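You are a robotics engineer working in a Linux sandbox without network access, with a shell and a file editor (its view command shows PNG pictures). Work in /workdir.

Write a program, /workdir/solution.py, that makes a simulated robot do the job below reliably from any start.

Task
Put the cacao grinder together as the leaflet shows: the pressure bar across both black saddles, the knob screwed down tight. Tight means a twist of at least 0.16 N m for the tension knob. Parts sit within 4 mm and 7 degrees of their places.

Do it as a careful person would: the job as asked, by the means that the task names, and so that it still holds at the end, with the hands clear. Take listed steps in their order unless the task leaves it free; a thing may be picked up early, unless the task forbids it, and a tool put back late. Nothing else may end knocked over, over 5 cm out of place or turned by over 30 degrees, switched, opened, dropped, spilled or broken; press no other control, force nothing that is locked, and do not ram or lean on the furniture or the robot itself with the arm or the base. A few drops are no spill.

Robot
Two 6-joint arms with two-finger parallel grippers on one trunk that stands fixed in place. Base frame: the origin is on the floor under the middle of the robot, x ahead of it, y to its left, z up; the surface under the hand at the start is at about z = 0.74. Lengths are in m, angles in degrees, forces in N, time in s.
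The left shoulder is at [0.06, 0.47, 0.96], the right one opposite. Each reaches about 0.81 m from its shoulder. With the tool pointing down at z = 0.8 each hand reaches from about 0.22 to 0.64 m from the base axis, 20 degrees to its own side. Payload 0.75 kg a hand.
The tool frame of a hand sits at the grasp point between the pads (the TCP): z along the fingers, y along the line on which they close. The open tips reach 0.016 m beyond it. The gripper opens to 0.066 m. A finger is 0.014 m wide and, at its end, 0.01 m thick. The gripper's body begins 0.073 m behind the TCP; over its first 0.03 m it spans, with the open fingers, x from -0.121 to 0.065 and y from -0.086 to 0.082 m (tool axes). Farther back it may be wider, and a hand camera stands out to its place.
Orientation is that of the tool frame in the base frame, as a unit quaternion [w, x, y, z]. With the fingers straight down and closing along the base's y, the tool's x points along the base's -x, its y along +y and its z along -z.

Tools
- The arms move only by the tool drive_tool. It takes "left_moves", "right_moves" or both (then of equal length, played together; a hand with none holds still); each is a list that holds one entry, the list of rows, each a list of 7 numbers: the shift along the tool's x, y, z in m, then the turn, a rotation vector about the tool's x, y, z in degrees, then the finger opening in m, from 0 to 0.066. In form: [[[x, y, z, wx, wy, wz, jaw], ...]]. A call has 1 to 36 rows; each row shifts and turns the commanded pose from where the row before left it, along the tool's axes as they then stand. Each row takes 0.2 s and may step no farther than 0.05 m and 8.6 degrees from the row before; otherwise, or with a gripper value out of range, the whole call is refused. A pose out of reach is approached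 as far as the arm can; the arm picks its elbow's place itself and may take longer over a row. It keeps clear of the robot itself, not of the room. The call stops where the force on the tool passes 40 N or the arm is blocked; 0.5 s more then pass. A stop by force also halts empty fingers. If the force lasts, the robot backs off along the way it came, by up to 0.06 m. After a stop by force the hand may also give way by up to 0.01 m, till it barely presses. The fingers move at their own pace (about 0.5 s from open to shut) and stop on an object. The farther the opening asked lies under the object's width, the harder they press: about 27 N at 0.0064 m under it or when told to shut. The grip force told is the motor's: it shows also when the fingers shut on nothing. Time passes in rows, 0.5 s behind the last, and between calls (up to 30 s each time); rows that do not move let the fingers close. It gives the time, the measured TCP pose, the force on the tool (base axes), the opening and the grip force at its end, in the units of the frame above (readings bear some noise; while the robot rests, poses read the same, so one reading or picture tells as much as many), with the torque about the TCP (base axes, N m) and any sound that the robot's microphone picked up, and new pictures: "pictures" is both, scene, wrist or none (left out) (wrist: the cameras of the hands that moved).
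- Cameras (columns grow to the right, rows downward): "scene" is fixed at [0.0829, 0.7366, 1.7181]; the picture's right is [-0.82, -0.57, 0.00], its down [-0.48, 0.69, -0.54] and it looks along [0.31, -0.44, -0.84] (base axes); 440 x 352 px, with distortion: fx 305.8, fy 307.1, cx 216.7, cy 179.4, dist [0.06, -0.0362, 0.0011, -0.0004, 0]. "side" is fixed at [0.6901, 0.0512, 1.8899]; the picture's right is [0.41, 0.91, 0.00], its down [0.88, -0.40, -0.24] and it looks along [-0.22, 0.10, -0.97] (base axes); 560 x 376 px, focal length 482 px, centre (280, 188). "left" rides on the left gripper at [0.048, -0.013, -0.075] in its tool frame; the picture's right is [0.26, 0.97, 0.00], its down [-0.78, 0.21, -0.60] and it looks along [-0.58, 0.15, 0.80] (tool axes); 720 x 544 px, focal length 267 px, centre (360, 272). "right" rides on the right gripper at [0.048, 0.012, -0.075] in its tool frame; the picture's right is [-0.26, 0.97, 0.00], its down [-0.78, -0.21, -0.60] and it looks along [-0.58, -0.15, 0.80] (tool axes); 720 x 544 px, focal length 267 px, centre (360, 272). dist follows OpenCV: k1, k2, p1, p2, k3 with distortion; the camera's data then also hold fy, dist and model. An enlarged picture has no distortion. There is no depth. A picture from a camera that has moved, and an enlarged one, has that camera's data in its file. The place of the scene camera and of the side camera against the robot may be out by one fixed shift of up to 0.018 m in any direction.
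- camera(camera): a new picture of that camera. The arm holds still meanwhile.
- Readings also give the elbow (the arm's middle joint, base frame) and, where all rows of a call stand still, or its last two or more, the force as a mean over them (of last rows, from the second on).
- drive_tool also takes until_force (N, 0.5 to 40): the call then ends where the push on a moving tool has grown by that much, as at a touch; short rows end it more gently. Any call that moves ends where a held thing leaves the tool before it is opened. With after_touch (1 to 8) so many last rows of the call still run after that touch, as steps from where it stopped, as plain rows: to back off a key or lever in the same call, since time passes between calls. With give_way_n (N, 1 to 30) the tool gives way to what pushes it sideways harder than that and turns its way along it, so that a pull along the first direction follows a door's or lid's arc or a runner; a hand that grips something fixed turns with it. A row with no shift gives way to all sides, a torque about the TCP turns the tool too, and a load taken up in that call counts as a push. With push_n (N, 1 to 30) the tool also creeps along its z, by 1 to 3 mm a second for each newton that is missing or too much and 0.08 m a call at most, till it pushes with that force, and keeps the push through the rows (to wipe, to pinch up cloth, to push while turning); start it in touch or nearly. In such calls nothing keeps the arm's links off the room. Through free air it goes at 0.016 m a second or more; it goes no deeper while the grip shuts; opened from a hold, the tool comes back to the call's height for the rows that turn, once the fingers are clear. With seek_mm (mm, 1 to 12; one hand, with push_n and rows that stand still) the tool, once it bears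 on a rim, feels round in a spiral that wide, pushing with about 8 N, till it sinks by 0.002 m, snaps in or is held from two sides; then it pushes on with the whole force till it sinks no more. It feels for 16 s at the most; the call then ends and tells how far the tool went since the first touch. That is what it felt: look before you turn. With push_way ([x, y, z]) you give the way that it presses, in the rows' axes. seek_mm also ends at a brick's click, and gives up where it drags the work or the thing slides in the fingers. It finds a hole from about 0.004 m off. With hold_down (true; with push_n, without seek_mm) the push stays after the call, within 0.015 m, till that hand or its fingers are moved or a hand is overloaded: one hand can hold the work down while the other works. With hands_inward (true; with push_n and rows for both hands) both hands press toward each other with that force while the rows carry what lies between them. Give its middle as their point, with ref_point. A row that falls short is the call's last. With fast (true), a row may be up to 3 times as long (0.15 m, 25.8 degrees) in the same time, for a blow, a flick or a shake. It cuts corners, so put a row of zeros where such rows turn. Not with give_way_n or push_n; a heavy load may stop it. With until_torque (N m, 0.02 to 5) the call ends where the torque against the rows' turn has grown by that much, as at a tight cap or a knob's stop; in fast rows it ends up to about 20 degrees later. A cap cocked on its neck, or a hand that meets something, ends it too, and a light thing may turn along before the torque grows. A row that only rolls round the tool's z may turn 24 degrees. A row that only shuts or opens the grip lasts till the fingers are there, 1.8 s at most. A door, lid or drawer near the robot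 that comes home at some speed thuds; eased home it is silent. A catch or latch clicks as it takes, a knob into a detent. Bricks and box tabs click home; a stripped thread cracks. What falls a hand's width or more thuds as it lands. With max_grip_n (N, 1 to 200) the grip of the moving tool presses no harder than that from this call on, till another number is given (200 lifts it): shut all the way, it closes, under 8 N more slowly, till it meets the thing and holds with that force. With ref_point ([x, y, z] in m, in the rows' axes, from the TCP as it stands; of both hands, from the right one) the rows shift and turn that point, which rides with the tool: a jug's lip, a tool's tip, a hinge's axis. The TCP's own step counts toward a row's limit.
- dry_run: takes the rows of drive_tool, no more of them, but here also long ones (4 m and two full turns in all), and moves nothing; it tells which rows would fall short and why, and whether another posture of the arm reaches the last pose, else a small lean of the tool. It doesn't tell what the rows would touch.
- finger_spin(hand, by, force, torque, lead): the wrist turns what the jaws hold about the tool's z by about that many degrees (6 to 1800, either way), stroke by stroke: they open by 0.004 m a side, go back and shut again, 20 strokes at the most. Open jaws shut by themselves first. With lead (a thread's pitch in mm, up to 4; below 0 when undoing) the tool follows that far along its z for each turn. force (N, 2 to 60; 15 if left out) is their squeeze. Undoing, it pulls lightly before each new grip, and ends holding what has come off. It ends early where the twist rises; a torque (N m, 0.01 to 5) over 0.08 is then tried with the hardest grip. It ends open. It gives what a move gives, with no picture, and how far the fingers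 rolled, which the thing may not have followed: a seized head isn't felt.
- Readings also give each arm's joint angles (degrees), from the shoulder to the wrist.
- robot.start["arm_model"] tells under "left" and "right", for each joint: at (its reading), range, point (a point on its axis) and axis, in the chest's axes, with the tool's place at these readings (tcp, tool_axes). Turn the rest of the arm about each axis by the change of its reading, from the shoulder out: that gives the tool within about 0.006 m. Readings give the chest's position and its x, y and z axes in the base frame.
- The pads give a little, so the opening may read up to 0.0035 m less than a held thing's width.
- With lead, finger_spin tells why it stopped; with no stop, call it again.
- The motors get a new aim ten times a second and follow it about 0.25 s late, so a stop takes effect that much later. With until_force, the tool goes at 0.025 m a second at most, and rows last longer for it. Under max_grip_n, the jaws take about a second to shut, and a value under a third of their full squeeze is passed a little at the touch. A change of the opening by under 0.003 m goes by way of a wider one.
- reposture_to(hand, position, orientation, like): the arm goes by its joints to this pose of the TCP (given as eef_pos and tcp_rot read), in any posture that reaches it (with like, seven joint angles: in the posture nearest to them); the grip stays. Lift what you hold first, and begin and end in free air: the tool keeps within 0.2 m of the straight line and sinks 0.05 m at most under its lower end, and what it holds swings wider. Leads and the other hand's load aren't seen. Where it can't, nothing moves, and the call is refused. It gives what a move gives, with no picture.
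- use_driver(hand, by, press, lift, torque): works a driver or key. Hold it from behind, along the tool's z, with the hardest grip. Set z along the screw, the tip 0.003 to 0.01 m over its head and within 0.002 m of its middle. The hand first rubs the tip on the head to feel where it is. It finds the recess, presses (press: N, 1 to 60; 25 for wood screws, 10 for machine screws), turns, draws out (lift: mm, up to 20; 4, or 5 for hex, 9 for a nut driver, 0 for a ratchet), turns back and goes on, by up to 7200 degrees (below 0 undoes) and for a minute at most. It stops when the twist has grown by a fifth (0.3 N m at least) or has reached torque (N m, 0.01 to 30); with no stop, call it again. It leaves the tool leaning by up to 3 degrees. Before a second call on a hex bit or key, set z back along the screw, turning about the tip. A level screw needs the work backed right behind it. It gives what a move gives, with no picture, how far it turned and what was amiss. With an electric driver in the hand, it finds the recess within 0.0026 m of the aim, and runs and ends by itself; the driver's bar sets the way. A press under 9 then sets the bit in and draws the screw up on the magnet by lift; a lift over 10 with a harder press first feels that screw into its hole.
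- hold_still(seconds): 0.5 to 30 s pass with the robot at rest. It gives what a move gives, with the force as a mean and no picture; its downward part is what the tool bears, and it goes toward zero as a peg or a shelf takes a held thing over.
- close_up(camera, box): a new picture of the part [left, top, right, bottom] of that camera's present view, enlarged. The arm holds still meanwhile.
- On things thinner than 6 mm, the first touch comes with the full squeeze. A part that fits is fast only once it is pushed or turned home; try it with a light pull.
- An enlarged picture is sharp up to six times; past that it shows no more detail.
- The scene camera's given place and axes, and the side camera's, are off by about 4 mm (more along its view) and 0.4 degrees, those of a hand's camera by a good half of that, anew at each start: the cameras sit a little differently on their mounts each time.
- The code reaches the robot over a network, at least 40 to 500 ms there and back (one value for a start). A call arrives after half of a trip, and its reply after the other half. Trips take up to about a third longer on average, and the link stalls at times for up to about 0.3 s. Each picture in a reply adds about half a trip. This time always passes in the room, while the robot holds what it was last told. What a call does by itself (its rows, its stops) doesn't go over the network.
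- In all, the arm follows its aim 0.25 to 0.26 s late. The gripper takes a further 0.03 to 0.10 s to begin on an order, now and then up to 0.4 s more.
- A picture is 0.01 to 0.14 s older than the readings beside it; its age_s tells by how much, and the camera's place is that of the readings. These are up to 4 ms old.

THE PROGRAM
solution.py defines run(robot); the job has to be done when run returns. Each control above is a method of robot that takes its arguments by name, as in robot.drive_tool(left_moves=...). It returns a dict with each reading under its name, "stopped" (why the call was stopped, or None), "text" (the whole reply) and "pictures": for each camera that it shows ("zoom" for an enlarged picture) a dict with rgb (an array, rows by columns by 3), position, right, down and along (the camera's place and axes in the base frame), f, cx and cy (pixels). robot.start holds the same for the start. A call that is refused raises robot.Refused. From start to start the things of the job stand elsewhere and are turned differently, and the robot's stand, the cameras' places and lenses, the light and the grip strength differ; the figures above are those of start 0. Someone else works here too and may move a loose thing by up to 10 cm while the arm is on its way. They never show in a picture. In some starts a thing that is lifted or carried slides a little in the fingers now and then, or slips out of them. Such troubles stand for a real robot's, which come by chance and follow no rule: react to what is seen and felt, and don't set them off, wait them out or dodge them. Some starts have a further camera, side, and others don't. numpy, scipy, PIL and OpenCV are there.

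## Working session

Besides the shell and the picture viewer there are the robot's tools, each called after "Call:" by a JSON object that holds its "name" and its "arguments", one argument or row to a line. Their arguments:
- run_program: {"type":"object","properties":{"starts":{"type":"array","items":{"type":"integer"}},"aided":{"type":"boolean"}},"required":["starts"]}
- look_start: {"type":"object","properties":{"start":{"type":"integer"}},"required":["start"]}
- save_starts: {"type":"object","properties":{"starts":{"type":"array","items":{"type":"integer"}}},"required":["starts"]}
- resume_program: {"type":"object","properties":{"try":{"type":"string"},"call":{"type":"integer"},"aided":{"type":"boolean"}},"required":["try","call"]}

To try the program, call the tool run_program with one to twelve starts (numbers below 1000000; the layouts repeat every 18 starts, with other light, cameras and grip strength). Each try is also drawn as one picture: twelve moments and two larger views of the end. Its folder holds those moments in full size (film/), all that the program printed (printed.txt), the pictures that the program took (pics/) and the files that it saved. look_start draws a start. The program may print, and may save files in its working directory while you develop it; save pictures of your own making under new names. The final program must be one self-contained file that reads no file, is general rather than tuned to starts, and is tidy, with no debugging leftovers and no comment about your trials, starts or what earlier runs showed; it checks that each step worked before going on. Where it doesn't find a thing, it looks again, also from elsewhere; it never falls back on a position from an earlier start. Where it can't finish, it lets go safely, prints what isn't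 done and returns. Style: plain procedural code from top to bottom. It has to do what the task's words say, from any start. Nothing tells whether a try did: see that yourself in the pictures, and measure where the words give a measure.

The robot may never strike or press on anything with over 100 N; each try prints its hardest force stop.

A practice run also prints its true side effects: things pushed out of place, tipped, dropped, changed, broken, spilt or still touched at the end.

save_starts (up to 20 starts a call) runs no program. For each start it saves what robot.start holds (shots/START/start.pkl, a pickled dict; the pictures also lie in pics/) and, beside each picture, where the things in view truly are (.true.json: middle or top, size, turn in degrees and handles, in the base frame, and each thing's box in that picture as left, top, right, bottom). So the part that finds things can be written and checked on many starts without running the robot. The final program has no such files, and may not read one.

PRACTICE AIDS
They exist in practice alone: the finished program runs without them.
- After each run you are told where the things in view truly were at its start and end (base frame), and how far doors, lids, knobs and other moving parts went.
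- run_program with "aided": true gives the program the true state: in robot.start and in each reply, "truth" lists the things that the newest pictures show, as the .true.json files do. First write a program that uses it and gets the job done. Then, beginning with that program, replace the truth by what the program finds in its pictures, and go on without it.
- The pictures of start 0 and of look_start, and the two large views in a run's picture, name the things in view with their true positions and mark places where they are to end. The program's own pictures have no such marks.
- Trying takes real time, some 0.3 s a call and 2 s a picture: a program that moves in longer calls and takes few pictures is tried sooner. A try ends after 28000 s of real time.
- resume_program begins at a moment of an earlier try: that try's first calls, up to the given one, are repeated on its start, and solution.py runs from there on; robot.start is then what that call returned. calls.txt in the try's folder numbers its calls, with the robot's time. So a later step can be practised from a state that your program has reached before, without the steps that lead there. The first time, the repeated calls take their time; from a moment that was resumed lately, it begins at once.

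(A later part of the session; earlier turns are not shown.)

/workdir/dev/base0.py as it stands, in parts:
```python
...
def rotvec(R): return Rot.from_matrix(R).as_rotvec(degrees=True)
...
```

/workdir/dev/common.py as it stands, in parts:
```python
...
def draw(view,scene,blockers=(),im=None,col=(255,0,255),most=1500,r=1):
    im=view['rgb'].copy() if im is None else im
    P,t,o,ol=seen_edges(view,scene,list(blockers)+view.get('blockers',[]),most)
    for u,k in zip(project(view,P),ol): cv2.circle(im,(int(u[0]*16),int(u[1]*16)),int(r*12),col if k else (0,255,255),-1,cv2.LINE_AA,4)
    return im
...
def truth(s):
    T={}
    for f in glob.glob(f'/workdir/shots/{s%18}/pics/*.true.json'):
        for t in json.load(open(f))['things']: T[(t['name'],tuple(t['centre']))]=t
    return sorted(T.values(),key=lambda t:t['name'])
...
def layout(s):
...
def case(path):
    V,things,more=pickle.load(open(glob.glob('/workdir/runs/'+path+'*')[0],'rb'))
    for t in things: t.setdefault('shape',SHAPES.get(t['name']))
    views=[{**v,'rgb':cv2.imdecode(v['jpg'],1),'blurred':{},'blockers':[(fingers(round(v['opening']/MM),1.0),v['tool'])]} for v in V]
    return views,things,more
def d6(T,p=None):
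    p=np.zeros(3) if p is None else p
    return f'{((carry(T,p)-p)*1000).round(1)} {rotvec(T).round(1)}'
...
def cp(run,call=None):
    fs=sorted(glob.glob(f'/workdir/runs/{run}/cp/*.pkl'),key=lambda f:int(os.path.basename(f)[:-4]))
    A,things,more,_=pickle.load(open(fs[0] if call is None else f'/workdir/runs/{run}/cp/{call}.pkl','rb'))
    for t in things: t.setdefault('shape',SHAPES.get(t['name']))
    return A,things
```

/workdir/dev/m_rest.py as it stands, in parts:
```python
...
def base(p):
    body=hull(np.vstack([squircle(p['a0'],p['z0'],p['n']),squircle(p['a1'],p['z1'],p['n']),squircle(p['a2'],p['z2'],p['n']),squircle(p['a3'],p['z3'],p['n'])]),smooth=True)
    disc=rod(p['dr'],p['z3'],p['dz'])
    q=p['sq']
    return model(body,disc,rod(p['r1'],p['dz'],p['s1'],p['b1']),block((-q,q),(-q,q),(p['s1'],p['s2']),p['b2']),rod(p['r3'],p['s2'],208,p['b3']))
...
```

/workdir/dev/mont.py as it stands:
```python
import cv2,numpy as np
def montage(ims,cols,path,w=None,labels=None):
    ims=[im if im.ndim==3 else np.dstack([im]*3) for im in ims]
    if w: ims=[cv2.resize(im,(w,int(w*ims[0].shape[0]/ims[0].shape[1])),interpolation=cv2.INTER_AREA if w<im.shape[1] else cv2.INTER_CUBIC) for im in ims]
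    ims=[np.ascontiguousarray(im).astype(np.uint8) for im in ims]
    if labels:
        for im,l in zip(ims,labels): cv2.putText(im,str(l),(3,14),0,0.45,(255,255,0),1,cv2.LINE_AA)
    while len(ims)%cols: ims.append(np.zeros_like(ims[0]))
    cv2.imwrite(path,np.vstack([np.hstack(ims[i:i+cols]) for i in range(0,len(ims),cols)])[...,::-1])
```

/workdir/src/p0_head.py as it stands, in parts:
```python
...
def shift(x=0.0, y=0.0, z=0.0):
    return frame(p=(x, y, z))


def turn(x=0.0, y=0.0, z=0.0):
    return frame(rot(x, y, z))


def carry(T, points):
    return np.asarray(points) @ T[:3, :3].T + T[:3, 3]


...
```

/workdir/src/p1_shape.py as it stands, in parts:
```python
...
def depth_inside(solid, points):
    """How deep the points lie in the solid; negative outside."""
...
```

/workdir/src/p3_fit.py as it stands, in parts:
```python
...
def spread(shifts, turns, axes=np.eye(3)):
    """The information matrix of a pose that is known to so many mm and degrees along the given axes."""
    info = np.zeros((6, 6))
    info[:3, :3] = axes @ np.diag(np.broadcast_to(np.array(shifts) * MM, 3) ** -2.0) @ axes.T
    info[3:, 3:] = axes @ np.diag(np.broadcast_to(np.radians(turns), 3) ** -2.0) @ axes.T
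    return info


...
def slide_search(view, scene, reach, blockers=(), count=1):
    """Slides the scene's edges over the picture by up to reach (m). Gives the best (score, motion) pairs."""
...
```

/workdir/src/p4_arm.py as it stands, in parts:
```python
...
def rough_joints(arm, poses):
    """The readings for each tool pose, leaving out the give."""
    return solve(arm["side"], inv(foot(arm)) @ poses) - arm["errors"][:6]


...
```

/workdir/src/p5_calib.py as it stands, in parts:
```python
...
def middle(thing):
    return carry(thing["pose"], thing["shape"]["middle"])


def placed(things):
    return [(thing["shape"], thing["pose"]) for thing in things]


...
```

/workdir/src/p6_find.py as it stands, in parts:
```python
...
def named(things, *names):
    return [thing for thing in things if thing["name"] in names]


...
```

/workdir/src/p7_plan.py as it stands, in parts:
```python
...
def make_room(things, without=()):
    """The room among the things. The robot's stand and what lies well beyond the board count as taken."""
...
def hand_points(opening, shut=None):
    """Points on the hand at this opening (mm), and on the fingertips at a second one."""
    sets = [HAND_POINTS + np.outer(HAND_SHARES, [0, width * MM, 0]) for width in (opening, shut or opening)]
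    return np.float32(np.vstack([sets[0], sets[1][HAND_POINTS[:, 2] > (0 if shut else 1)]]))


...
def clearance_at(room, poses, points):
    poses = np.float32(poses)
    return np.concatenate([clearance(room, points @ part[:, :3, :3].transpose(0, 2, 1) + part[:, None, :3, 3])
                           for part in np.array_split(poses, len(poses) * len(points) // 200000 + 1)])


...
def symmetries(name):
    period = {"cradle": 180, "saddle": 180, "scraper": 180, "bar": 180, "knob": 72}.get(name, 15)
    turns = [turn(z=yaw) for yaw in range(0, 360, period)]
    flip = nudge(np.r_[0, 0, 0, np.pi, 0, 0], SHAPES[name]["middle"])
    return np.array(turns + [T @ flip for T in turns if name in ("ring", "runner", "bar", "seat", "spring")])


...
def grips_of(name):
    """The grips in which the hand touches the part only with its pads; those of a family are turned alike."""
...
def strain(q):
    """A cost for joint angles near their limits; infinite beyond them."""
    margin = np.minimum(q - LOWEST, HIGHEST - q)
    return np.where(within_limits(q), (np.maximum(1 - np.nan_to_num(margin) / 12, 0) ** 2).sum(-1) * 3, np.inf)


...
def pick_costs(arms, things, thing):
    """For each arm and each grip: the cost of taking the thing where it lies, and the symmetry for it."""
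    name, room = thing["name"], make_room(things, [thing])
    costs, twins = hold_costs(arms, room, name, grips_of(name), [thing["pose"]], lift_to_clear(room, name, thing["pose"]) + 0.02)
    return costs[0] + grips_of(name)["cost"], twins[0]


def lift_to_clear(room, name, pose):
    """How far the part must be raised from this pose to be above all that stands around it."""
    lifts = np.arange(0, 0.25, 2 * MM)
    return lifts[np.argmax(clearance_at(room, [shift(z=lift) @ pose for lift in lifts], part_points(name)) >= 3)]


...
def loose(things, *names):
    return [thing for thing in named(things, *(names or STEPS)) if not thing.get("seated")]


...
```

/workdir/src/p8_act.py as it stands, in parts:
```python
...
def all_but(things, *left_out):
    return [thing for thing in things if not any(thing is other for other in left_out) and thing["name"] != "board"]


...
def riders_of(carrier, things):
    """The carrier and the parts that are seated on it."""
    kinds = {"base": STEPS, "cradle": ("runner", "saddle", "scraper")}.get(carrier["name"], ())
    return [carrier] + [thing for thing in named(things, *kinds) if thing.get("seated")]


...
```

```bash
cd /workdir; cat > dev/g9.py <<'E'
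from common import *
import common
for arms,things in (cp('036_start1'),layout(1)):
    s=[t for t in loose(things,'seat') if middle(t)[0]>0.6 and middle(t)[2]<0.75][0]
    b=named(things,'board')[0]
    print('seat in board',carry(inv(b['pose']),middle(s)))
    th=[t for t in things if t['name']!='base']
    print(pick_costs(arms,th,s)[0].min())
    room=make_room(th,[s]); g=grips_of('seat')
    tools=(s['pose']@symmetries('seat')[:,None]@g['pose']).reshape(-1,4,4); cost=np.tile(g['cost'],len(symmetries('seat')))
    ok=(tools[:,2,2]<-0.3)&(np.abs(tools[:,2,1])<.55)
    tools,cost=tools[ok],cost[ok]
    for lift in (0,0.03,0.05):
        st=np.maximum(strain(rough_joints(arms[0],tools)),strain(rough_joints(arms[0],shift(z=lift)@tools)))
        f=np.isfinite(st); tl=np.degrees(np.arccos(-tools[f,2,2])).round()
        cl=clearance_at(room,tools[f],hand_points(35,26))
        print(lift,f.sum(),'tilts',{t:(int((tl==t).sum()),int(cl[tl==t].max())) for t in np.unique(tl)})
    print('lift',lift_to_clear(room,'seat',s['pose']))
    print(arms[0]['errors'][:6].round(1), arms[0]['errors'][12:15]*1000)
print([t for t in truth(1) if 'seat' in t['name'] or 'board' in t['name']])
E
cd dev; python g9.py
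```

```text
seat in board [-0.004 -0.197 -0.01 ]
inf
0 690 tilts {np.float64(30.0): (1, 0), np.float64(38.0): (113, 0), np.float64(45.0): (163, 0), np.float64(52.0): (115, 0), np.float64(53.0): (23, 0), np.float64(60.0): (159, 0), np.float64(67.0): (17, 0), np.float64(68.0): (99, 0)}
0.03 690 tilts {np.float64(30.0): (1, 0), np.float64(38.0): (113, 0), np.float64(45.0): (163, 0), np.float64(52.0): (115, 0), np.float64(53.0): (23, 0), np.float64(60.0): (159, 0), np.float64(67.0): (17, 0), np.float64(68.0): (99, 0)}
0.05 689 tilts {np.float64(30.0): (1, 0), np.float64(38.0): (113, 0), np.float64(45.0): (163, 0), np.float64(52.0): (115, 0), np.float64(53.0): (23, 0), np.float64(60.0): (158, 0), np.float64(67.0): (17, 0), np.float64(68.0): (99, 0)}
lift 0.002
[-0.3  0.2 -0.3  2.8 -2.8  4. ] [-1.798  3.385  1.972]
seat in board [-0.004 -0.198 -0.01 ]
16.477085588993507
0 660 tilts {np.float64(38.0): (109, 0), np.float64(45.0): (162, 1), np.float64(52.0): (23, 0), np.float64(53.0): (115, 0), np.float64(60.0): (153, 0), np.float64(68.0): (98, 0)}
0.03 660 tilts {np.float64(38.0): (109, 0), np.float64(45.0): (162, 1), np.float64(52.0): (23, 0), np.float64(53.0): (115, 0), np.float64(60.0): (153, 0), np.float64(68.0): (98, 0)}
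0.05 660 tilts {np.float64(38.0): (109, 0), np.float64(45.0): (162, 1), np.float64(52.0): (23, 0), np.float64(53.0): (115, 0), np.float64(60.0): (153, 0), np.float64(68.0): (98, 0)}
lift 0.002
[-0.3  0.  -0.7  2.8 -2.8  4. ] [-1.689  3.369  0.464]
[{'name': 'green cutting board', 'centre': [0.477, 0.168, 0.747], 'size': [0.84, 0.36, 0.014], 'yaw': -91.0, 'tilt': 0, 'foot_top_z': [0.74, 0.754], 'box': [16, 0, 667, 363]}, {'name': 'spring seat', 'centre': [0.652, 0.246, 0.758], 'size': [0.026, 0.026, 0.008], 'yaw': -120.0, 'tilt': 0, 'foot_top_z': [0.754, 0.762]}, {'name': 'spring seat', 'centre': [0.674, 0.159, 0.744], 'size': [0.026, 0.026, 0.008], 'yaw': -176.0, 'tilt': 0, 'foot_top_z': [0.74, 0.748]}]
```

```bash
cd /workdir; cat > dev/g9.py <<'E'
from common import *
import common
arms,things=cp('036_start1')
s=[t for t in loose(things,'seat') if middle(t)[0]>0.6 and middle(t)[2]<0.75][0]
b=named(things,'board')[0]; g=grips_of('seat')
tools=(s['pose']@symmetries('seat')[:,None]@g['pose']).reshape(-1,4,4); cost=np.tile(g['cost'],len(symmetries('seat')))
ok=(tools[:,2,2]<-0.3)&(np.abs(tools[:,2,1])<.55)
tools,cost=tools[ok],cost[ok]
q=rough_joints(arms[0],tools); st=strain(q); f=np.isfinite(st); tools,cost,st,q=tools[f],cost[f],st[f],q[f]
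P=hand_points(35,26); res=[]
for T,c,x,qq in zip(tools,cost,st,q):
    p=carry(T,P); d=depth_inside(b['shape']['solids'][0],carry(inv(b['pose']),p)).max(); t=(TABLE-p[:,2]).max()
    res.append((d*1000,t*1000,c,x,np.degrees(np.arccos(-T[2,2]))*np.sign(T[2,0]),np.degrees(np.arctan2(T[1,2],T[0,2])),qq[2]))
res=np.array(res); res=res[res[:,1]<-1]
print(res[np.argsort(res[:,0])][:25].round(1))
E
cd dev; python g9.py
```

```text
[[ -1.2  -4.1   5.8   1.9 -45.    0.5  47.5]
 [ -0.6  -4.2   5.8   1.6 -37.5 -14.5  45.7]
 [  0.8  -2.1   1.8   2.  -45.    0.5  47.4]
 [  1.   -2.2   1.8   1.7 -37.5 -14.5  45.6]
 [  1.1  -4.1   5.8   0.6 -45.  -14.5  56.5]
 [  1.2  -1.8   5.2   1.8 -45.    0.5  48.5]
 [  1.2  -4.2   5.8   1.2  37.5 -14.5  48.7]
 [  1.5  -2.2   5.2   1.4 -37.5 -14.5  47.2]
 [  1.7  -2.2   5.2   2.9  37.5   0.5  40.6]
 [  2.   -2.1   1.8   0.6 -45.  -14.5  56.4]
 [  2.1  -4.2   5.8   1.2 -37.5 -29.5  47.9]
 [  2.6  -2.2   1.8   1.3  37.5 -14.5  48.6]
 [  2.7  -4.2   5.8   3.2  37.5 -29.5  50.9]
 [  3.   -4.2   5.8   2.  -37.5 -44.5  43.6]
 [  3.2  -2.2   1.8   1.3 -37.5 -29.5  47.8]
 [  3.3  -2.2   5.2   1.1  37.5 -14.5  50.1]
 [  3.4  -4.1   5.8   0.7 -45.  -29.5  58.6]
 [  3.5  -1.8   5.2   0.5 -45.  -14.5  57.4]
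 [  3.7  -2.    1.8   1.5 -52.5   0.5  54.7]
 [  3.7  -2.    1.8   1.  -52.5 -14.5  63.6]
 [  3.8  -1.4   5.2   1.4 -52.5   0.5  55.5]
 [  4.1  -2.2   5.2   1.  -37.5 -29.5  49.4]
 [  4.2  -4.1   5.8   0.8 -45.  -44.5  54.5]
 [  4.6  -4.1   5.8   2.9 -45.  -59.5  42.8]
 [  4.7  -2.1   1.8   0.8 -45.  -29.5  58.5]]
```

```bash
cd /workdir; cat src/p3_fit.py; cat dev/ed.py
```

```text
# ---------------------------------------------------------------- fitting shapes to pictures
# A view holds a picture and its camera's pose. A scene is a list of (shape, pose).

def make_view(picture, pose=None):
    if pose is None:
        pose = frame(np.stack([picture["right"], picture["down"], picture["along"]], 1), picture["position"])
        pose[:3, :3] = Rotation.from_matrix(pose[:3, :3]).as_matrix()
    return {"rgb": picture["rgb"], "pose": pose, "f": picture["f"], "blurred": {},
            "centre": np.array([picture["cx"], picture["cy"]]) - 0.5}


def project(view, points):
    local = carry(inv(view["pose"]), points)
    return local[..., :2] / np.maximum(local[..., 2:], 1e-3) * view["f"] + view["centre"]


def pixel_rays(view, pixels):
    flat = (np.asarray(pixels, float) - view["centre"]) / view["f"]
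    return np.concatenate([flat, np.ones(flat.shape[:-1] + (1,))], -1) @ view["pose"][:3, :3].T


def in_picture(view, pixels, margin=3):
    height, width = view["rgb"].shape[:2]
    return ((pixels >= margin) & (pixels < [width - margin, height - margin])).all(-1)


def blurred(view, sigma):
    """The logarithm of the picture, so that an edge counts the same in light and shade."""
    if sigma not in view["blurred"]:
        view["blurred"][sigma] = cv2.GaussianBlur(np.log(view["rgb"].astype(np.float32) + 14), (0, 0), sigma)
    return view["blurred"][sigma]


def sample(image, pixels):
    pixels = pixels.astype(np.float32)
    return cv2.remap(image, pixels[..., 0], pixels[..., 1], cv2.INTER_LINEAR, borderMode=cv2.BORDER_REPLICATE)


def in_the_way(scene, eye, points):
    """The placed shapes that come near enough to the lines of sight to hide some of the points."""
    if not len(scene) or not len(points):
        return []
    target = (points.min(0) + points.max(0)) / 2 - eye
    middles = np.array([T[:3, :3] @ shape["middle"] + T[:3, 3] for shape, T in scene]) - eye
    along = np.clip(middles @ target / (target @ target), 0, 1)
    room = norm(middles - along[:, None] * target, axis=1) - norm(np.ptp(points, axis=0)) / 2
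    return [(shape, T) for (shape, T), free in zip(scene, room) if free < shape["reach"]]


def seen_edges(view, scene, blockers=(), most=400):
    """The scene's edge samples that the view shows: points, tangents, outward ways, and which are outlines."""
    eye, rows = view["pose"][:3, 3], []
    for shape, T in scene:
        edges = shape["edges"]
        sight = unit(carry(inv(T), eye) - edges[:, :3])
        front1, front2 = (sight * edges[:, 6:9]).sum(1) > 0, (sight * edges[:, 9:12]).sum(1) > 0
        keep = (front1 != front2) | (front1 & front2 & (edges[:, 13] == 0))
        keep &= in_picture(view, project(view, carry(T, edges[:, :3])), 5)
        edges, sight, outline = edges[keep], sight[keep], (front1 != front2)[keep]
        n1, n2, bevel = edges[:, 6:9], edges[:, 9:12], edges[:, 12:13]
        across = np.cross(edges[:, 3:6], sight)
        weight = norm(across, axis=1) * edges[:, 14]
        across = unit(across) * np.sign((across * (n1 + n2)).sum(1))[:, None]
        outward = np.where(outline[:, None], across, unit(n1 + n2))
        points = edges[:, :3] + bevel * (outward - (n1 + n2) / (1 + (n1 * n2).sum(1))[:, None])
        rows.append(np.column_stack([carry(T, points), edges[:, 3:6] @ T[:3, :3].T, outward @ T[:3, :3].T, outline,
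                                     weight / norm(carry(T, points) - eye, axis=1) * shape.get("weight", 1),
                                     carry(T, edges[:, :3] + 0.3 * MM * unit(n1 + n2))]))
    rows = np.vstack(rows)
    for limit, things in ((3 * most, list(scene) + list(blockers)), (most, ())):
        if len(rows) > limit:
            total = np.cumsum(rows[:, 10])
            rows = rows[np.unique(np.searchsorted(total, (np.arange(limit) + 0.5) / limit * total[-1]))]
            rows[:, 10] = 1
        for shape, T in in_the_way(things, eye, rows[:, 11:]):
            rows = rows[first_hit(shape, T, eye, rows[:, 11:] - eye) > 1]
    return rows[:, :3], rows[:, 3:6], rows[:, 6:9], rows[:, 9] > 0


def image_normals(view, points, tangents):
    pixels = project(view, points)
    along = unit(project(view, points + 1e-4 * tangents) - pixels)
    return pixels, np.stack([-along[:, 1], along[:, 0]], 1)


def find_edges(view, pixels, normals, reach):
    """The three clearest edges within reach pixels of each point along its normal: offsets and strengths.

    An edge counts only if one of its sides is smooth, which rules out the speckles of stone."""
    stride = 1 if reach < 12 else 2 if reach < 30 else 4
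    image = blurred(view, 0.8 * stride)
    steps = np.arange(-int(reach / stride) - 9, int(reach / stride) + 10) * stride
    line = pixels[:, None] + steps[:, None] * normals[:, None]
    along = np.stack([normals[:, 1], -normals[:, 0]], 1)[:, None] * (1.5 + stride)
    strips = np.stack([sample(image, line + k * along) for k in (-1, 0, 1)])
    slopes = strips[:, :, 2:] - strips[:, :, :-2]
    mean = slopes.mean(0)
    strength = np.sqrt((mean ** 2).mean(2)) - 0.7 * np.sqrt(((slopes - mean) ** 2).mean((0, 3)))
    unrest = cv2.blur(np.sqrt((slopes ** 2).mean((0, 3))), (5, 1))
    left, mid, right = strength[:, 7:-9], strength[:, 8:-8], strength[:, 9:-7]
    peak = np.maximum(mid - 0.9 * np.minimum(unrest[:, 2:-14], unrest[:, 14:-2]), 0)
    peak *= (mid >= left) & (mid > right) & in_picture(view, line[:, 9:-9], 1)
    offsets = steps[9:-9] + stride * np.clip(0.5 * (left - right) / np.minimum(left - 2 * mid + right, -1e-9), -1, 1)
    best = np.argsort(-peak, 1)[:, :3]
    peak = np.take_along_axis(peak, best, 1)
    return np.take_along_axis(offsets, best, 1), peak ** 2 / (peak ** 2 + 0.055 ** 2)


def nudge(step, pivot):
    """The motion for a small step (shift, then rotation vector in radians) about the pivot."""
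    R = rot(*np.degrees(step[3:]))
    return frame(R, pivot + step[:3] - R @ pivot)


def spread(shifts, turns, axes=np.eye(3)):
    """The information matrix of a pose that is known to so many mm and degrees along the given axes."""
    info = np.zeros((6, 6))
    info[:3, :3] = axes @ np.diag(np.broadcast_to(np.array(shifts) * MM, 3) ** -2.0) @ axes.T
    info[3:, 3:] = axes @ np.diag(np.broadcast_to(np.radians(turns), 3) ** -2.0) @ axes.T
    return info


def edge_slopes(view, points, normals, pivot):
    """How each point moves along its image normal with a small step of the scene about the pivot."""
    R, eye = view["pose"][:3, :3], view["pose"][:3, 3]
    local = (points - eye) @ R
    pull = np.column_stack([normals, -(normals * local[:, :2]).sum(1) / local[:, 2]]) * (view["f"] / local[:, 2:]) @ R.T
    return np.hstack([pull, np.cross(points - pivot, pull)])


def fit(views, scene, prior, reach, blockers=(), start=None, pivot=None, most=400):
    """Moves the scene as one body until its edges lie on the pictures' edges.

    reach is how far off (m) an edge may be at first. Gives the motion, the share of edges found and the
    information matrix of the result about the pivot."""
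    motion = np.eye(4) if start is None else start
    pivot = carry(scene[0][1], scene[0][0]["middle"]) if pivot is None else pivot
    pixel = min(norm(pivot - view["pose"][:3, 3]) / view["f"] for view in views)
    reach, share, info = max(reach / pixel, 4.0), 0.0, prior
    while True:
        found = []
        for view in views:
            placed = [(shape, motion @ T) for shape, T in scene]
            points, tangents, _, _ = seen_edges(view, placed, list(blockers) + view.get("blockers", []), most)
            if len(points) >= 8:
                pixels, normals = image_normals(view, points, tangents)
                offsets, strengths = find_edges(view, pixels, normals, reach)
                targets = (pixels * normals).sum(1)[:, None] + offsets
                found.append((view, carry(inv(motion), points), normals, targets, strengths))
        if not found:
            return motion, 0.0, prior
        for width in np.maximum(reach * np.array([0.5, 0.4, 0.3, 0.22, 0.16]), 0.9):
            centre = carry(motion, pivot)
            info = prior.copy()
            pull = -prior @ np.r_[centre - pivot, np.radians(rotvec(motion))]
            support = []
            for view, points, normals, targets, strengths in found:
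                points = carry(motion, points)
                miss = targets - (project(view, points) * normals).sum(1)[:, None]
                weights = strengths * np.exp(-0.5 * (miss / width) ** 2)
                weights *= 0.12 / width ** 2 / (weights.sum(1, keepdims=True) + 0.3)
                slopes = edge_slopes(view, points, normals, centre)
                info += slopes.T @ (slopes * weights.sum(1, keepdims=True))
                pull += slopes.T @ (weights * miss).sum(1)
                support.append((strengths * np.exp(-0.5 * (miss / max(1.3, 0.25 * MM / pixel)) ** 2)).max(1))
            motion = nudge(np.linalg.solve(info, pull), centre) @ motion
            share = np.concatenate(support).mean()
        if reach <= 4:
            return motion, share, info
        reach = max(reach * 0.42, 4.0)


def edge_maps(view, scale):
    """For eight directions, how clearly the shrunken picture has an edge across that direction."""
    if ("maps", scale) not in view["blurred"]:
        small = cv2.resize(blurred(view, 0.8), None, fx=1 / scale, fy=1 / scale, interpolation=cv2.INTER_AREA)
        gx, gy = cv2.Sobel(small, -1, 1, 0) / 4, cv2.Sobel(small, -1, 0, 1) / 4
        xx, xy, yy = (cv2.GaussianBlur(product.mean(2), (0, 0), 0.8) for product in (gx * gx, gx * gy, gy * gy))
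        total, angles = xx + yy, np.arange(8) * np.pi / 4
        maps = [((xx - yy) * np.cos(a) + 2 * xy * np.sin(a)) / (total + 0.08 ** 2) for a in angles]
        maps = np.maximum(np.array(maps, np.float32), 0) ** 2
        view["blurred"]["maps", scale] = np.pad(maps, ((0, 0), (60, 62), (60, 62)), constant_values=0.1)
    return view["blurred"]["maps", scale]


def slide_search(view, scene, reach, blockers=(), count=1):
    """Slides the scene's edges over the picture by up to reach (m). Gives the best (score, motion) pairs."""
    points, tangents, _, _ = seen_edges(view, scene, list(blockers) + view.get("blockers", []), 250)
    if len(points) < 8:
        return []
    pixels, normals = image_normals(view, points, tangents)
    middle = points.mean(0)
    depth = carry(inv(view["pose"]), middle)[2]
    scale = int(np.clip(np.ptp(pixels, axis=0).max() / 70, 1, 6))
    span = int(min(reach / depth * view["f"] / scale + 1, 60))
    maps = edge_maps(view, scale)[:, 60 - span:, 60 - span:]
    cells = np.round((pixels + 0.5) / scale - 0.5).astype(int)
    ways = np.round(np.arctan2(normals[:, 1], normals[:, 0]) / (np.pi / 8)).astype(int) % 8
    score = np.zeros((2 * span + 1, 2 * span + 1), np.float32)
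    for way, (x, y) in zip(ways.tolist(), cells.tolist()):
        score += maps[way, y:y + 2 * span + 1, x:x + 2 * span + 1]
    score /= len(cells)
    ys, xs = np.nonzero(score >= cv2.dilate(score, np.ones((5, 5))))
    results = []
    for i in np.argsort(-score[ys, xs])[:count]:
        slide = np.array([xs[i] - span, ys[i] - span, 0]) * scale * depth / view["f"]
        results.append((score[ys[i], xs[i]], frame(p=view["pose"][:3, :3] @ slide)))
    return results
def sub(path, old, new, count=1):
    path='/workdir/'+path; s=open(path).read(); assert s.count(old)>=1,(path,old); open(path,'w').write(s.replace(old,new,count))
def fn(path, name, new):
    """replace the top-level function"""
    import re
    path='/workdir/'+path; s=open(path).read(); i=s.index('\ndef '+name+'(')+1
    m=re.compile(r'\n\n\n(?=\S)|\n\Z').search(s,i); open(path,'w').write(s[:i]+new.strip('\n')+s[m.start():])
```

```bash
cd /workdir/dev; cat > k1.py <<'E'
from common import *
import re
for run in sys.argv[1:]:
  for d in sorted(glob.glob(f'/workdir/runs/{run}*')):
    L=open(d+'/log.txt').read(); out=[]
    for m in re.finditer(r'\[(\d+) \d+\]   carrier (\w+)',L):
        c,name=int(m[1]),m[2]
        views,things,_=case(f'{os.path.basename(d)}/cases/{c:03d}_carrier')
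        carrier=named(things,name)[0]; firm=[carrier]+named(riders_of(carrier,things)[1:],'drum')
        prior = spread((2, 2, 0.6), (0.15, 0.15, 1)) if name == "base" else spread((2, 2, 0.6), (0.5, 0.5, 3))
        bl=placed(all_but(things,*firm))
        s=fit(views,placed(firm),prior,3*MM,bl)[1]
        s2=[fit(views,[(sh,M@T) for sh,T in placed(firm)],prior,3*MM,bl)[1] for M in (shift(0.012,0.01),shift(-0.03,0.02))]
        out.append(f'{name[0]}{c}:{s:.2f}/{max(s2):.2f}')
    print(os.path.basename(d),' '.join(out))
E
python k1.py 035 036
```

```text
035_start0 b97:0.00/0.34 b135:0.68/0.18 b163:0.60/0.23 c192:0.70/0.20 c218:0.59/0.21 c242:0.65/0.19 c271:0.73/0.27 c313:0.67/0.24 c338:0.59/0.27 c391:0.55/0.30 b418:0.82/0.13 b444:0.70/0.16 b470:0.63/0.15 b493:0.66/0.17 b516:0.66/0.14
035_start17 b110:0.00/0.00 b124:0.00/0.00
035_start4 b118:0.00/0.00 b146:0.53/0.17 b177:0.67/0.15 c203:0.59/0.23 c213:0.60/0.19 c236:0.45/0.23 c264:0.61/0.17 c309:0.66/0.18 c353:0.56/0.21 c402:0.61/0.30 b428:0.59/0.13 b457:0.58/0.14 b480:0.64/0.16 b506:0.59/0.15 b531:0.64/0.12
035_start6 b124:0.00/0.00 b161:0.57/0.15 b193:0.68/0.14 b203:0.65/0.16 b212:0.66/0.15 c237:0.67/0.19 c262:0.64/0.18 c290:0.60/0.18 c335:0.64/0.22 c379:0.60/0.23 c430:0.59/0.27 b460:0.66/0.14 b489:0.67/0.17 b512:0.73/0.15 b539:0.77/0.19 b565:0.67/0.12 b573:0.70/0.11
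035_start9 b105:0.00/0.00 b121:0.00/0.00
036_start1 b125:0.00/0.00 b163:0.59/0.13 b217:0.60/0.23 c249:0.68/0.22 c272:0.37/0.19 c323:0.61/0.21 c347:0.32/0.21 c382:0.60/0.17 c409:0.58/0.21 c458:0.71/0.27 c511:0.58/0.21 b542:0.66/0.12 b568:0.53/0.13 b597:0.55/0.17
036_start17 b102:0.00/0.00 b131:0.55/0.14 b180:0.60/0.17 c207:0.62/0.18 c236:0.54/0.15 c267:0.57/0.16 c319:0.55/0.21 c364:0.56/0.25 c415:0.50/0.22 b443:0.60/0.13 b476:0.56/0.12 b502:0.58/0.15 b526:0.62/0.15 b567:0.62/0.13 b576:0.63/0.16
036_start5 b86:0.72/0.19 b125:0.00/0.00 b161:0.64/0.16 b205:0.76/0.13 c232:0.62/0.17 c258:0.55/0.19 c285:0.63/0.16 c306:0.65/0.21 c356:0.56/0.21 c425:0.52/0.27 b471:0.73/0.17 b494:0.70/0.08 b521:0.76/0.10 b550:0.73/0.12 b575:0.72/0.12
036_start7 
036_start9 b104:0.00/0.00 b138:0.64/0.16 b187:0.64/0.19 c211:0.70/0.20 c236:0.60/0.16 c286:0.65/0.14 c331:0.55/0.17 c375:0.57/0.22 c417:0.61/0.26 b444:0.64/0.14 b470:0.58/0.15 b495:0.68/0.14 b517:0.68/0.17 b540:0.72/0.14
```

```bash
cd /workdir/dev; cat > k2.py <<'E'
from common import *
for c in (272,347):
    views,things,_=case(f'036_start1/cases/{c:03d}_carrier')
    carrier=named(things,'cradle')[0]; firm=[carrier]; bl=placed(all_but(things,*firm))
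    for prior in (spread((2, 2, 0.6), (0.5, 0.5, 3)),spread((3,3,2),(1.5,1.5,4))):
      for reach in (3,6,10):
        M,s,_=fit(views,placed(firm),prior,reach*MM,bl); print(c,reach,round(s,2),d6(M,middle(carrier)),[round(fit([v],placed(firm),prior,reach*MM,bl)[1],2) for v in views])
    ims=[draw(v,[(carrier['shape'],M@carrier['pose'])],bl,most=500) for v in views]
    cv2.imwrite(f'/tmp/k{c}.png',np.hstack(ims)[...,::-1])
E
python k2.py; grep -n -B6 -A12 "^\[272 " ../runs/036_start1/log.txt | cut -c1-160 | head -60
```

```text
272 3 0.37 [-0.9 -2.   1.1] [-0.5  0.  -0.1] [np.float64(0.43), np.float64(0.33)]
272 6 0.37 [-0.9 -2.   1.2] [-0.4  0.  -0.1] [np.float64(0.43), np.float64(0.34)]
272 10 0.38 [-0.9 -2.   1.1] [-0.5  0.  -0.1] [np.float64(0.43), np.float64(0.34)]
272 3 0.39 [-0.9 -2.1  1.6] [-0.3 -0.  -0.1] [np.float64(0.46), np.float64(0.35)]
272 6 0.38 [-1.  -2.1  1.6] [-0.3 -0.  -0. ] [np.float64(0.45), np.float64(0.36)]
272 10 0.39 [-1.  -2.1  1.5] [-0.3  0.  -0. ] [np.float64(0.46), np.float64(0.36)]
347 3 0.32 [ 1.3 -0.5 -0. ] [ 0.2 -0.2  1. ] [np.float64(0.3), np.float64(0.34)]
347 6 0.32 [ 1.2 -0.5  0. ] [ 0.2 -0.2  1. ] [np.float64(0.3), np.float64(0.34)]
347 10 0.5 [-1.2  1.1 -0.4] [-0.   0.6  2.3] [np.float64(0.3), np.float64(0.6)]
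347 3 0.32 [ 1.3 -0.3 -0.1] [ 0.7 -0.1  0.9] [np.float64(0.31), np.float64(0.34)]
347 6 0.43 [ 1.5 -1.1 -2.9] [-0.2  2.8  0.4] [np.float64(0.48), np.float64(0.4)]
347 10 0.43 [ 0.1 -0.2 -1.7] [-0.5  2.3  0.9] [np.float64(0.44), np.float64(0.44)]
218-[268 546]   jaw 0 51.2 32.8
219-[269 548]    vert z 850.5 [ 0.  -2.2 -0.3] F [-1.0, -0.5, -10.6] w 51.2 lag [-0.1 -1.9 -0.9 -0.6  0.6  0.7]
220-[269 548]  pick None
221-[270 554]   travel left True [ 2.4 -2.1  4.1] [-0.1 -0.5 -0.3] q [ 37.  57.  20.   3. 101. 121.]
222-[271 554]   refit runner [ 0.2 -0.4  1.2] [ 2.5 -0.1 -0.7] 0.52
223-[271 554]   hold change (tool axes) [ 0.2 -0.1 -0.8] [-0.1 -2.5  0.7] True
224:[272 554]   carrier cradle [ 0.  0. -0.] [ 0. -0.  0.] False
225:[272 554]  over seat not there
226:[272 554] LAY DOWN
227-[273 564]   travel left True [ 0.1 -1.3  1.3] [-0.2 -0.1 -0.5] q [12. 45. 71. -0. 77.  7.]
228-[274 564]   refit runner [ 0.1  0.  -0.2] [ 0. -0.  0.] 0.56
229-[274 564]   hold change (tool axes) [-0.2  0.   0.2] [-0. -0. -0.] True
230-[274 564]  over None
231-[275 565]    vert z 797.8 [-0.  -0.3  0.2] F [3.0, 0.0, 2.8] w 51.2 lag [-0.  -0.4  0.3  0.  -0.4  0. ]
232-[276 567]    vert z 792.8 [ 0.6 -0.6 -0.2] F [4.0, -0.9, 2.0] w 51.2 lag [-0.  -0.5  0.4  0.  -0.3 -0. ]
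233-[277 568]    vert z 789.8 [-0.4 -0.3  1.1] F [-15.9, 3.7, 2.6] w 51.2 lag [-0.  -0.3 -0.5  0.  -0.4 -0. ]
234-[277 568]   lower [-0.4 -0.3  1.1  0.1 -0.   0. ] F [-15.9, 3.7, 2.6]
235-[278 569]   jaw 61.0 60.9 0.0
236-[279 571]    vert z 850.9 [ 0.7 -0.9  3.5] F [-1.3, -0.3, -7.2] w 60.9 lag [ 0.  -2.9 -0.6 -0.1  0.1  0.3]
237-[280 572]   jaw 66.0 66.1 0.1
238-[281 578]   travel left True [ 2.5  0.4 -2.8] [0.3 0.2 0.1] q [ 49.   7.  97. -29.  61.  -5.]
```

View /tmp/k272.png

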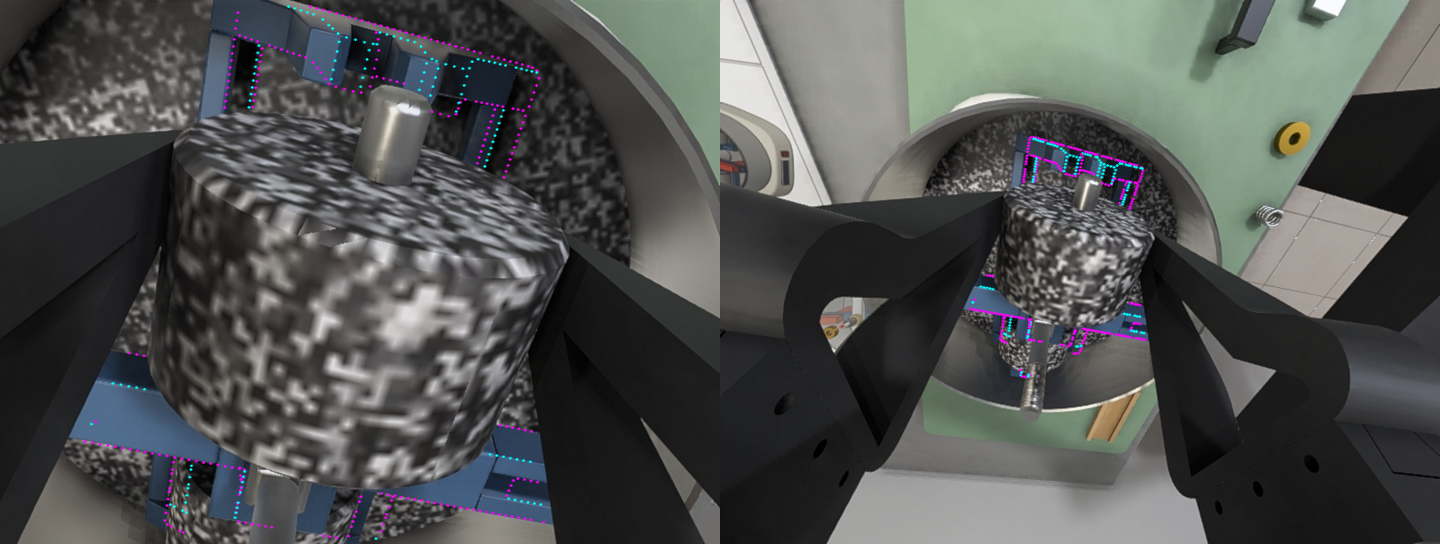

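```bash
cd /workdir/dev; cat > k1.py <<'E'
from common import *
import re
for run in sys.argv[1:]:
  for d in sorted(glob.glob(f'/workdir/runs/{run}*')):
    L=open(d+'/log.txt').read(); out=[]
    for m in re.finditer(r'\[(\d+) \d+\]   carrier (cradle)',L):
        c,name=int(m[1]),m[2]
        views,things,_=case(f'{os.path.basename(d)}/cases/{c:03d}_carrier')
        carrier=named(things,name)[0]; firm=[carrier]; base=named(things,'base')[0]
        prior = spread((2, 2, 0.6), (0.5, 0.5, 4))
        bl=placed(all_but(things,*firm))
        R=[fit(views,placed(firm),prior,3*MM,bl,carrier['pose']@turn(z=y)@inv(carrier['pose'])) for y in (0,3,-3,6,-6)]
        b=max(R,key=lambda r:r[1]); yaw=lambda M:(rotvec(inv(base['pose'])@M@carrier['pose'])[2]+90)%180-90
        out.append(f'{c}:{R[0][1]:.2f}({yaw(R[0][0]):.1f})'+(f'->{b[1]:.2f}({yaw(b[0]):.1f})' if b[1]>R[0][1]+.02 else ''))
    print(os.path.basename(d),' '.join(out))
E
python k1.py 035 036
```

```text
035_start0 192:0.70(-0.5) 218:0.59(-0.7) 242:0.65(-0.7) 271:0.72(-0.1) 313:0.67(-0.7) 338:0.59(-0.6) 391:0.55(-0.0)
035_start17 
035_start4 203:0.59(-1.0) 213:0.60(0.9) 236:0.46(3.4)->0.56(3.6) 264:0.61(3.3) 309:0.66(3.6)->0.68(3.5) 353:0.56(3.2) 402:0.61(3.3)
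035_start6 237:0.67(0.2) 262:0.64(-0.5) 290:0.60(-1.3) 335:0.64(-1.4) 379:0.60(-1.1) 430:0.59(-0.5)
035_start9 
036_start1 249:0.68(-0.0) 272:0.37(-0.1)->0.41(0.4) 323:0.61(-0.6) 347:0.32(0.5)->0.70(2.4) 382:0.60(-0.5) 409:0.58(-0.5) 458:0.71(-0.5) 511:0.58(-0.8)
036_start17 207:0.62(0.2) 236:0.54(-0.1) 267:0.57(-1.4) 319:0.55(-1.4) 364:0.56(0.1) 415:0.50(0.3)
036_start5 232:0.62(-0.1) 258:0.55(-1.1) 285:0.63(-1.0) 306:0.65(-1.2) 356:0.56(-1.6) 425:0.52(-0.4)
036_start7 
036_start9 211:0.70(-0.2) 236:0.60(0.1) 286:0.65(0.7) 331:0.55(0.7) 375:0.57(0.5) 417:0.61(0.8)
```

```bash
cd /workdir/dev; cat > k2.py <<'E'
from common import *
for run,c in (('036_start1',272),('036_start1',347),('035_start4',236),('036_start17',415)):
    views,things,_=case(f'{run}/cases/{c:03d}_carrier')
    carrier=named(things,'cradle')[0]; firm=[carrier]; bl=placed(all_but(things,*firm))
    prior=spread((3,3, 0.6), (0.5, 0.5, 4)); t=time.time()
    for y in (0,3,-3,6,-6):
        S=carrier['pose']@turn(z=y)@inv(carrier['pose'])
        for v in views:
          for sc,sl in slide_search(v,[(carrier['shape'],S@carrier['pose'])],8*MM,bl):
            M,s,_=fit(views,placed(firm),prior,3*MM,bl,sl@S); print(c,y,round(sc,2),round(s,2),d6(M,middle(carrier)))
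    print(time.time()-t)
E
python k2.py
```

```text
272 0 0.33 0.54 [ 4.7 -2.3  1.3] [-0.2 -0.1 -0.3]
272 0 0.24 0.38 [-0.9 -2.   1.1] [-0.5  0.  -0.1]
272 3 0.32 0.35 [ 2.1 -2.4  0.2] [-0.2 -0.6  1.8]
272 3 0.26 0.34 [ 1.9 -2.4  0.2] [-0.1 -0.7  2. ]
272 -3 0.29 0.36 [-0.5 -2.   1.1] [-0.5 -0.1 -0.4]
272 -3 0.23 0.37 [-0.5 -2.   1.2] [-0.4 -0.2 -0.4]
272 6 0.24 0.32 [ 0.1 -3.2 -0.1] [-0.2 -0.7  3.5]
272 6 0.22 0.31 [-0.2 -3.3 -0.1] [-0.3 -0.7  3.7]
272 -6 0.24 0.25 [ 3.4 -4.7 -0.4] [ 0.5  0.2 -4.9]
272 -6 0.2 0.25 [ 3.7 -4.8 -0. ] [ 0.6 -0.2 -5.1]
1.1661036014556885
347 0 0.41 0.7 [-2.3  1.  -0.4] [-0.1 -0.2  2.9]
347 0 0.4 0.63 [-2.3  0.9 -0.4] [-0.  -0.3  2.9]
347 3 0.46 0.7 [-2.3  0.9 -0.5] [-0.  -0.2  2.9]
347 3 0.42 0.7 [-2.3  0.9 -0.5] [-0.1 -0.2  2.9]
347 -3 0.34 0.3 [-4.7 -2.3 -0.1] [ 0.2 -0.  -1.3]
347 -3 0.34 0.25 [-4.8 -4.1  0.4] [ 0.1 -0.1 -3.5]
347 6 0.44 0.39 [-0.5  0.2  0.9] [0.3 0.3 4.5]
347 6 0.36 0.71 [-2.3  0.9 -0.5] [-0.1 -0.2  2.9]
347 -6 0.32 0.28 [-5.5 -3.9  0.3] [ 0.2 -0.  -4.2]
347 -6 0.31 0.24 [-5.1 -4.1  0.3] [ 0.1  0.4 -4.7]
0.809253454208374
236 0 0.36 0.55 [-0.2 -0.9  0. ] [0.4 0.  2.6]
236 0 0.27 0.52 [-0.4 -1.1 -0.1] [0.1 0.2 2.4]
236 3 0.39 0.56 [-0.2 -0.9  0. ] [0.4 0.  2.6]
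236 3 0.32 0.56 [-0.2 -0.9  0. ] [0.4 0.  2.6]
236 -3 0.27 0.28 [-3.1  0.5 -0.8] [-0.3 -0.1 -0.2]
236 -3 0.21 0.28 [-3.2  0.5 -0.9] [-0.2  0.  -0.4]
236 6 0.34 0.54 [-0.1 -0.8  0. ] [0.4 0.1 2.7]
236 6 0.31 0.55 [-0.2 -0.9  0. ] [0.4 0.  2.6]
236 -6 0.24 0.22 [-7.1  1.4  0.5] [ 0.1 -0.4 -3.4]
236 -6 0.2 0.19 [-6.3  2.3  0.3] [ 0.1 -0.3 -4.8]
1.0635254383087158
415 0 0.4 0.5 [ 0.4 -0.4 -0.3] [0.  0.2 0.2]
415 0 0.35 0.5 [ 0.4 -0.4 -0.3] [0.  0.2 0.2]
415 3 0.35 0.27 [ 2.3  1.6 -0.2] [-0.3 -0.2  3.8]
415 3 0.34 0.38 [-3.2  0.8 -0. ] [-0.2 -0.2  2.6]
415 -3 0.32 0.27 [ 0.2 -4.1  0. ] [-0.3  0.1 -2.8]
415 -3 0.36 0.51 [ 0.4 -0.4 -0.3] [0.1 0.2 0.1]
415 6 0.39 0.25 [ 0.7  2.8 -0. ] [-0.1 -0.1  7.2]
415 6 0.32 0.22 [1.4 1.4 0.2] [-0.1  0.1  6.8]
415 -6 0.32 0.27 [ 0.4 -3.6  0.2] [-0.1  0.1 -3.7]
415 -6 0.36 0.26 [ 0.3 -3.9  0.2] [-0.2 -0.1 -3.1]
1.0671160221099854
```

```bash
cd /workdir; grep -v "   vert\|settle\|  jaw" runs/036_start7/log.txt | cut -c1-220 | head -70
```

```text
[39 59] board end 628
[43 69] board end 640
[77 124] SURVEY
[77 124] BIG [('cradle', array([605.,  36.]), np.int64(17), 17), ('base', array([633., 238.]), np.int64(17), 17), ('drum', array([598., 544.]), np.int64(5), 5), ('board', array([525., 249.]), np.int64(29), 29)]
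[77 124] FOUND ['leaf [851 251] 0.00', 'hold [ 619 -109] 0.70', 'scra [ 576 -174] 0.74', 'runn [430 414] 0.45', 'seat [358 379] 0.78', 'scra [ 453 -118] 0.82', 'knob [368 -35] 0.81', 'bar [390 234] 0.64', 'rest [404 547]
[78 159]   travel left True [ 1.6 -1.3  6.3] [-0.4 -0.4  0.5] q [ 55.  40.  71. -11.  73. -60.]
[80 159]   look_at [385. 121. 764.] 46 2
[81 164]   travel left True [-0.3 -1.1 -6.7] [ 0.4  0.6 -0.1] q [ 40.  27.  96.  18.  47. -59.]
[83 164]   look_at [385. 121. 764.] 46 2
[83 164] INSPECT [385. 121. 754.] ['saddle'] -> [('saddle', array([386., 121., 773.]), np.float64(0.62))]
[84 173]   travel left True [ 1.4 -1.   1.4] [ 0.1 -0.1 -0.2] q [ -25.   27.   98.  -16.   47. -104.]
[86 173]   look_at [443. 741. 750.] 43 2
[87 178]   travel left True [-0.  -1.  -0.9] [ 0.   0.  -0.1] q [ -42.   28.   96.   20.   51. -143.]
[89 178]   look_at [443. 741. 750.] 43 2
[89 178] INSPECT [443. 741. 740.] ['runner'] -> [('runner', array([447., 773., 766.]), np.float64(0.46))]
[89 178] CHECKPOINT 89 {'step': -1}
[89 178] PLAN saddle left 5.7 relay tilt 0 0 w 16 from [467. 267. 773.] to [400.  46. 773.] cpu 199
[90 214]   travel left True [ 1.8 -1.2  0.5] [-0.2 -0.3  0. ] q [26. 28. 91.  3. 59.  1.]
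[91 214]   lying saddle [ 0.9  0.4 -0.3] [-0.   0.   0.2] vs flat [ 0.  -0.  -0.3] [0. 0. 0.] 0.67
[95 222]  pick None
[95 222] EXCEPTION Traceback (most recent call last):
  File "<string>", line 166, in _
  File "/workdir/src/p9_main.py", line 199, in make_way
    carry_out(plan, arms, things)
    ~~~~~~~~~^^^^^^^^^^^^^^^^^^^^
  File "<string>", line 31, in <lambda>
  File "<string>", line 103, in _
  File "/workdir/src/p9_main.py", line 162, in carry_out
    trouble = pick_up(plan, things) or put_down(plan, things)
                                       ~~~~~~~~^^^^^^^^^^^^^^
  File "/workdir/src/p8_act.py", line 348, in put_down
    trouble = bring_over(plan, things)
  File "<string>", line 31, in <lambda>
  File "<string>", line 109, in _
  File "/workdir/src/p8_act.py", line 313, in bring_over
    carrier, room = seats(thing["name"], things)[1], make_room(things, [thing])
                    ~~~~~^^^^^^^^^^^^^^^^^^^^^^^
  File "/workdir/src/p7_plan.py", line 364, in seats
    carrier = named(done, "cradle")[0]
              ~~~~~~~~~~~~~~~~~~~~~^^^
IndexError: list index out of range

[96 224] LAY DOWN
```

```bash
cd /workdir/dev; cat > k3.py <<'E'
from common import *
for s in range(18):
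    T=truth(s)
    print(s,[(t['name'].split()[-1],[round(c*1000) for c in t['centre']],t['tilt']) for t in T if t['foot_top_z'][0]<0.75 and t['name'].split()[-1] not in('board','leaflet') or (t['tilt'] not in (0,90,180) and t['name'].split()[-1] not in('scraper','leaflet'))])
E
python k3.py
```

```text
0 [('scraper', [639, -80, 758], 81), ('scraper', [472, -33, 759], 85), ('saddle', [405, -85, 766], 18), ('saddle', [511, -140, 759], 0)]
1 [('scraper', [526, -268, 754], 90), ('scraper', [668, -107, 779], 0), ('seat', [674, 159, 744], 0), ('runner', [341, 309, 780], 4), ('runner', [313, 427, 780], 8)]
2 [('scraper', [440, -189, 759], 85), ('scraper', [466, -107, 759], 85), ('saddle', [301, 27, 766], 18), ('saddle', [632, -209, 766], 18)]
3 [('scraper', [579, -222, 759], 85), ('scraper', [617, 44, 779], 0), ('saddle', [622, -118, 759], 0), ('seat', [610, 184, 752], 50), ('runner', [392, 552, 780], 8), ('runner', [281, 324, 780], 13)]
4 [('scraper', [364, 36, 759], 85), ('scraper', [491, -135, 759], 85)]
5 [('scraper', [588, -213, 758], 97), ('scraper', [608, -264, 745], 85), ('runner', [386, 696, 766], 112), ('runner', [373, 419, 780], 8)]
6 [('scraper', [680, -115, 750], 85), ('scraper', [315, 35, 759], 85), ('runner', [385, 696, 780], 8), ('runner', [364, 479, 780], 8)]
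7 [('scraper', [576, -177, 757], 81), ('scraper', [453, -120, 759], 85), ('runner', [447, 717, 765], 105)]
8 [('scraper', [384, -28, 759], 85), ('scraper', [620, -62, 759], 85), ('saddle', [467, -168, 759], 180), ('runner', [323, 633, 780], 2), ('runner', [415, 737, 780], 8)]
9 [('scraper', [418, -103, 759], 85), ('scraper', [624, -256, 754], 73), ('saddle', [543, -273, 759], 0), ('runner', [348, 577, 780], 4), ('runner', [317, 414, 780], 4)]
10 [('scraper', [396, -277, 759], 85), ('scraper', [400, -89, 759], 85), ('saddle', [460, -337, 748], 90), ('seat', [675, 140, 744], 0), ('runner', [393, 614, 766], 172)]
11 [('scraper', [591, -284, 759], 85), ('scraper', [333, -295, 759], 85), ('runner', [341, 483, 780], 22), ('runner', [320, 197, 780], 4)]
12 [('scraper', [300, 47, 759], 85), ('scraper', [566, -163, 745], 85)]
13 [('scraper', [519, -162, 757], 94), ('scraper', [569, -177, 779], 0), ('runner', [301, 671, 780], 3), ('runner', [393, 667, 780], 8)]
14 [('scraper', [647, -146, 759], 85), ('scraper', [653, -59, 759], 85), ('saddle', [569, -181, 766], 18), ('runner', [412, 606, 784], 2), ('ring', [721, 300, 744], 0)]
15 [('scraper', [617, -179, 759], 85), ('scraper', [410, -80, 759], 85), ('saddle', [675, 154, 759], 0)]
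16 [('scraper', [413, -111, 759], 85), ('scraper', [714, 110, 779], 0), ('saddle', [634, -178, 766], 18), ('runner', [420, 723, 765], 73)]
17 [('scraper', [594, -263, 779], 0), ('runner', [356, 420, 784], 2)]
```

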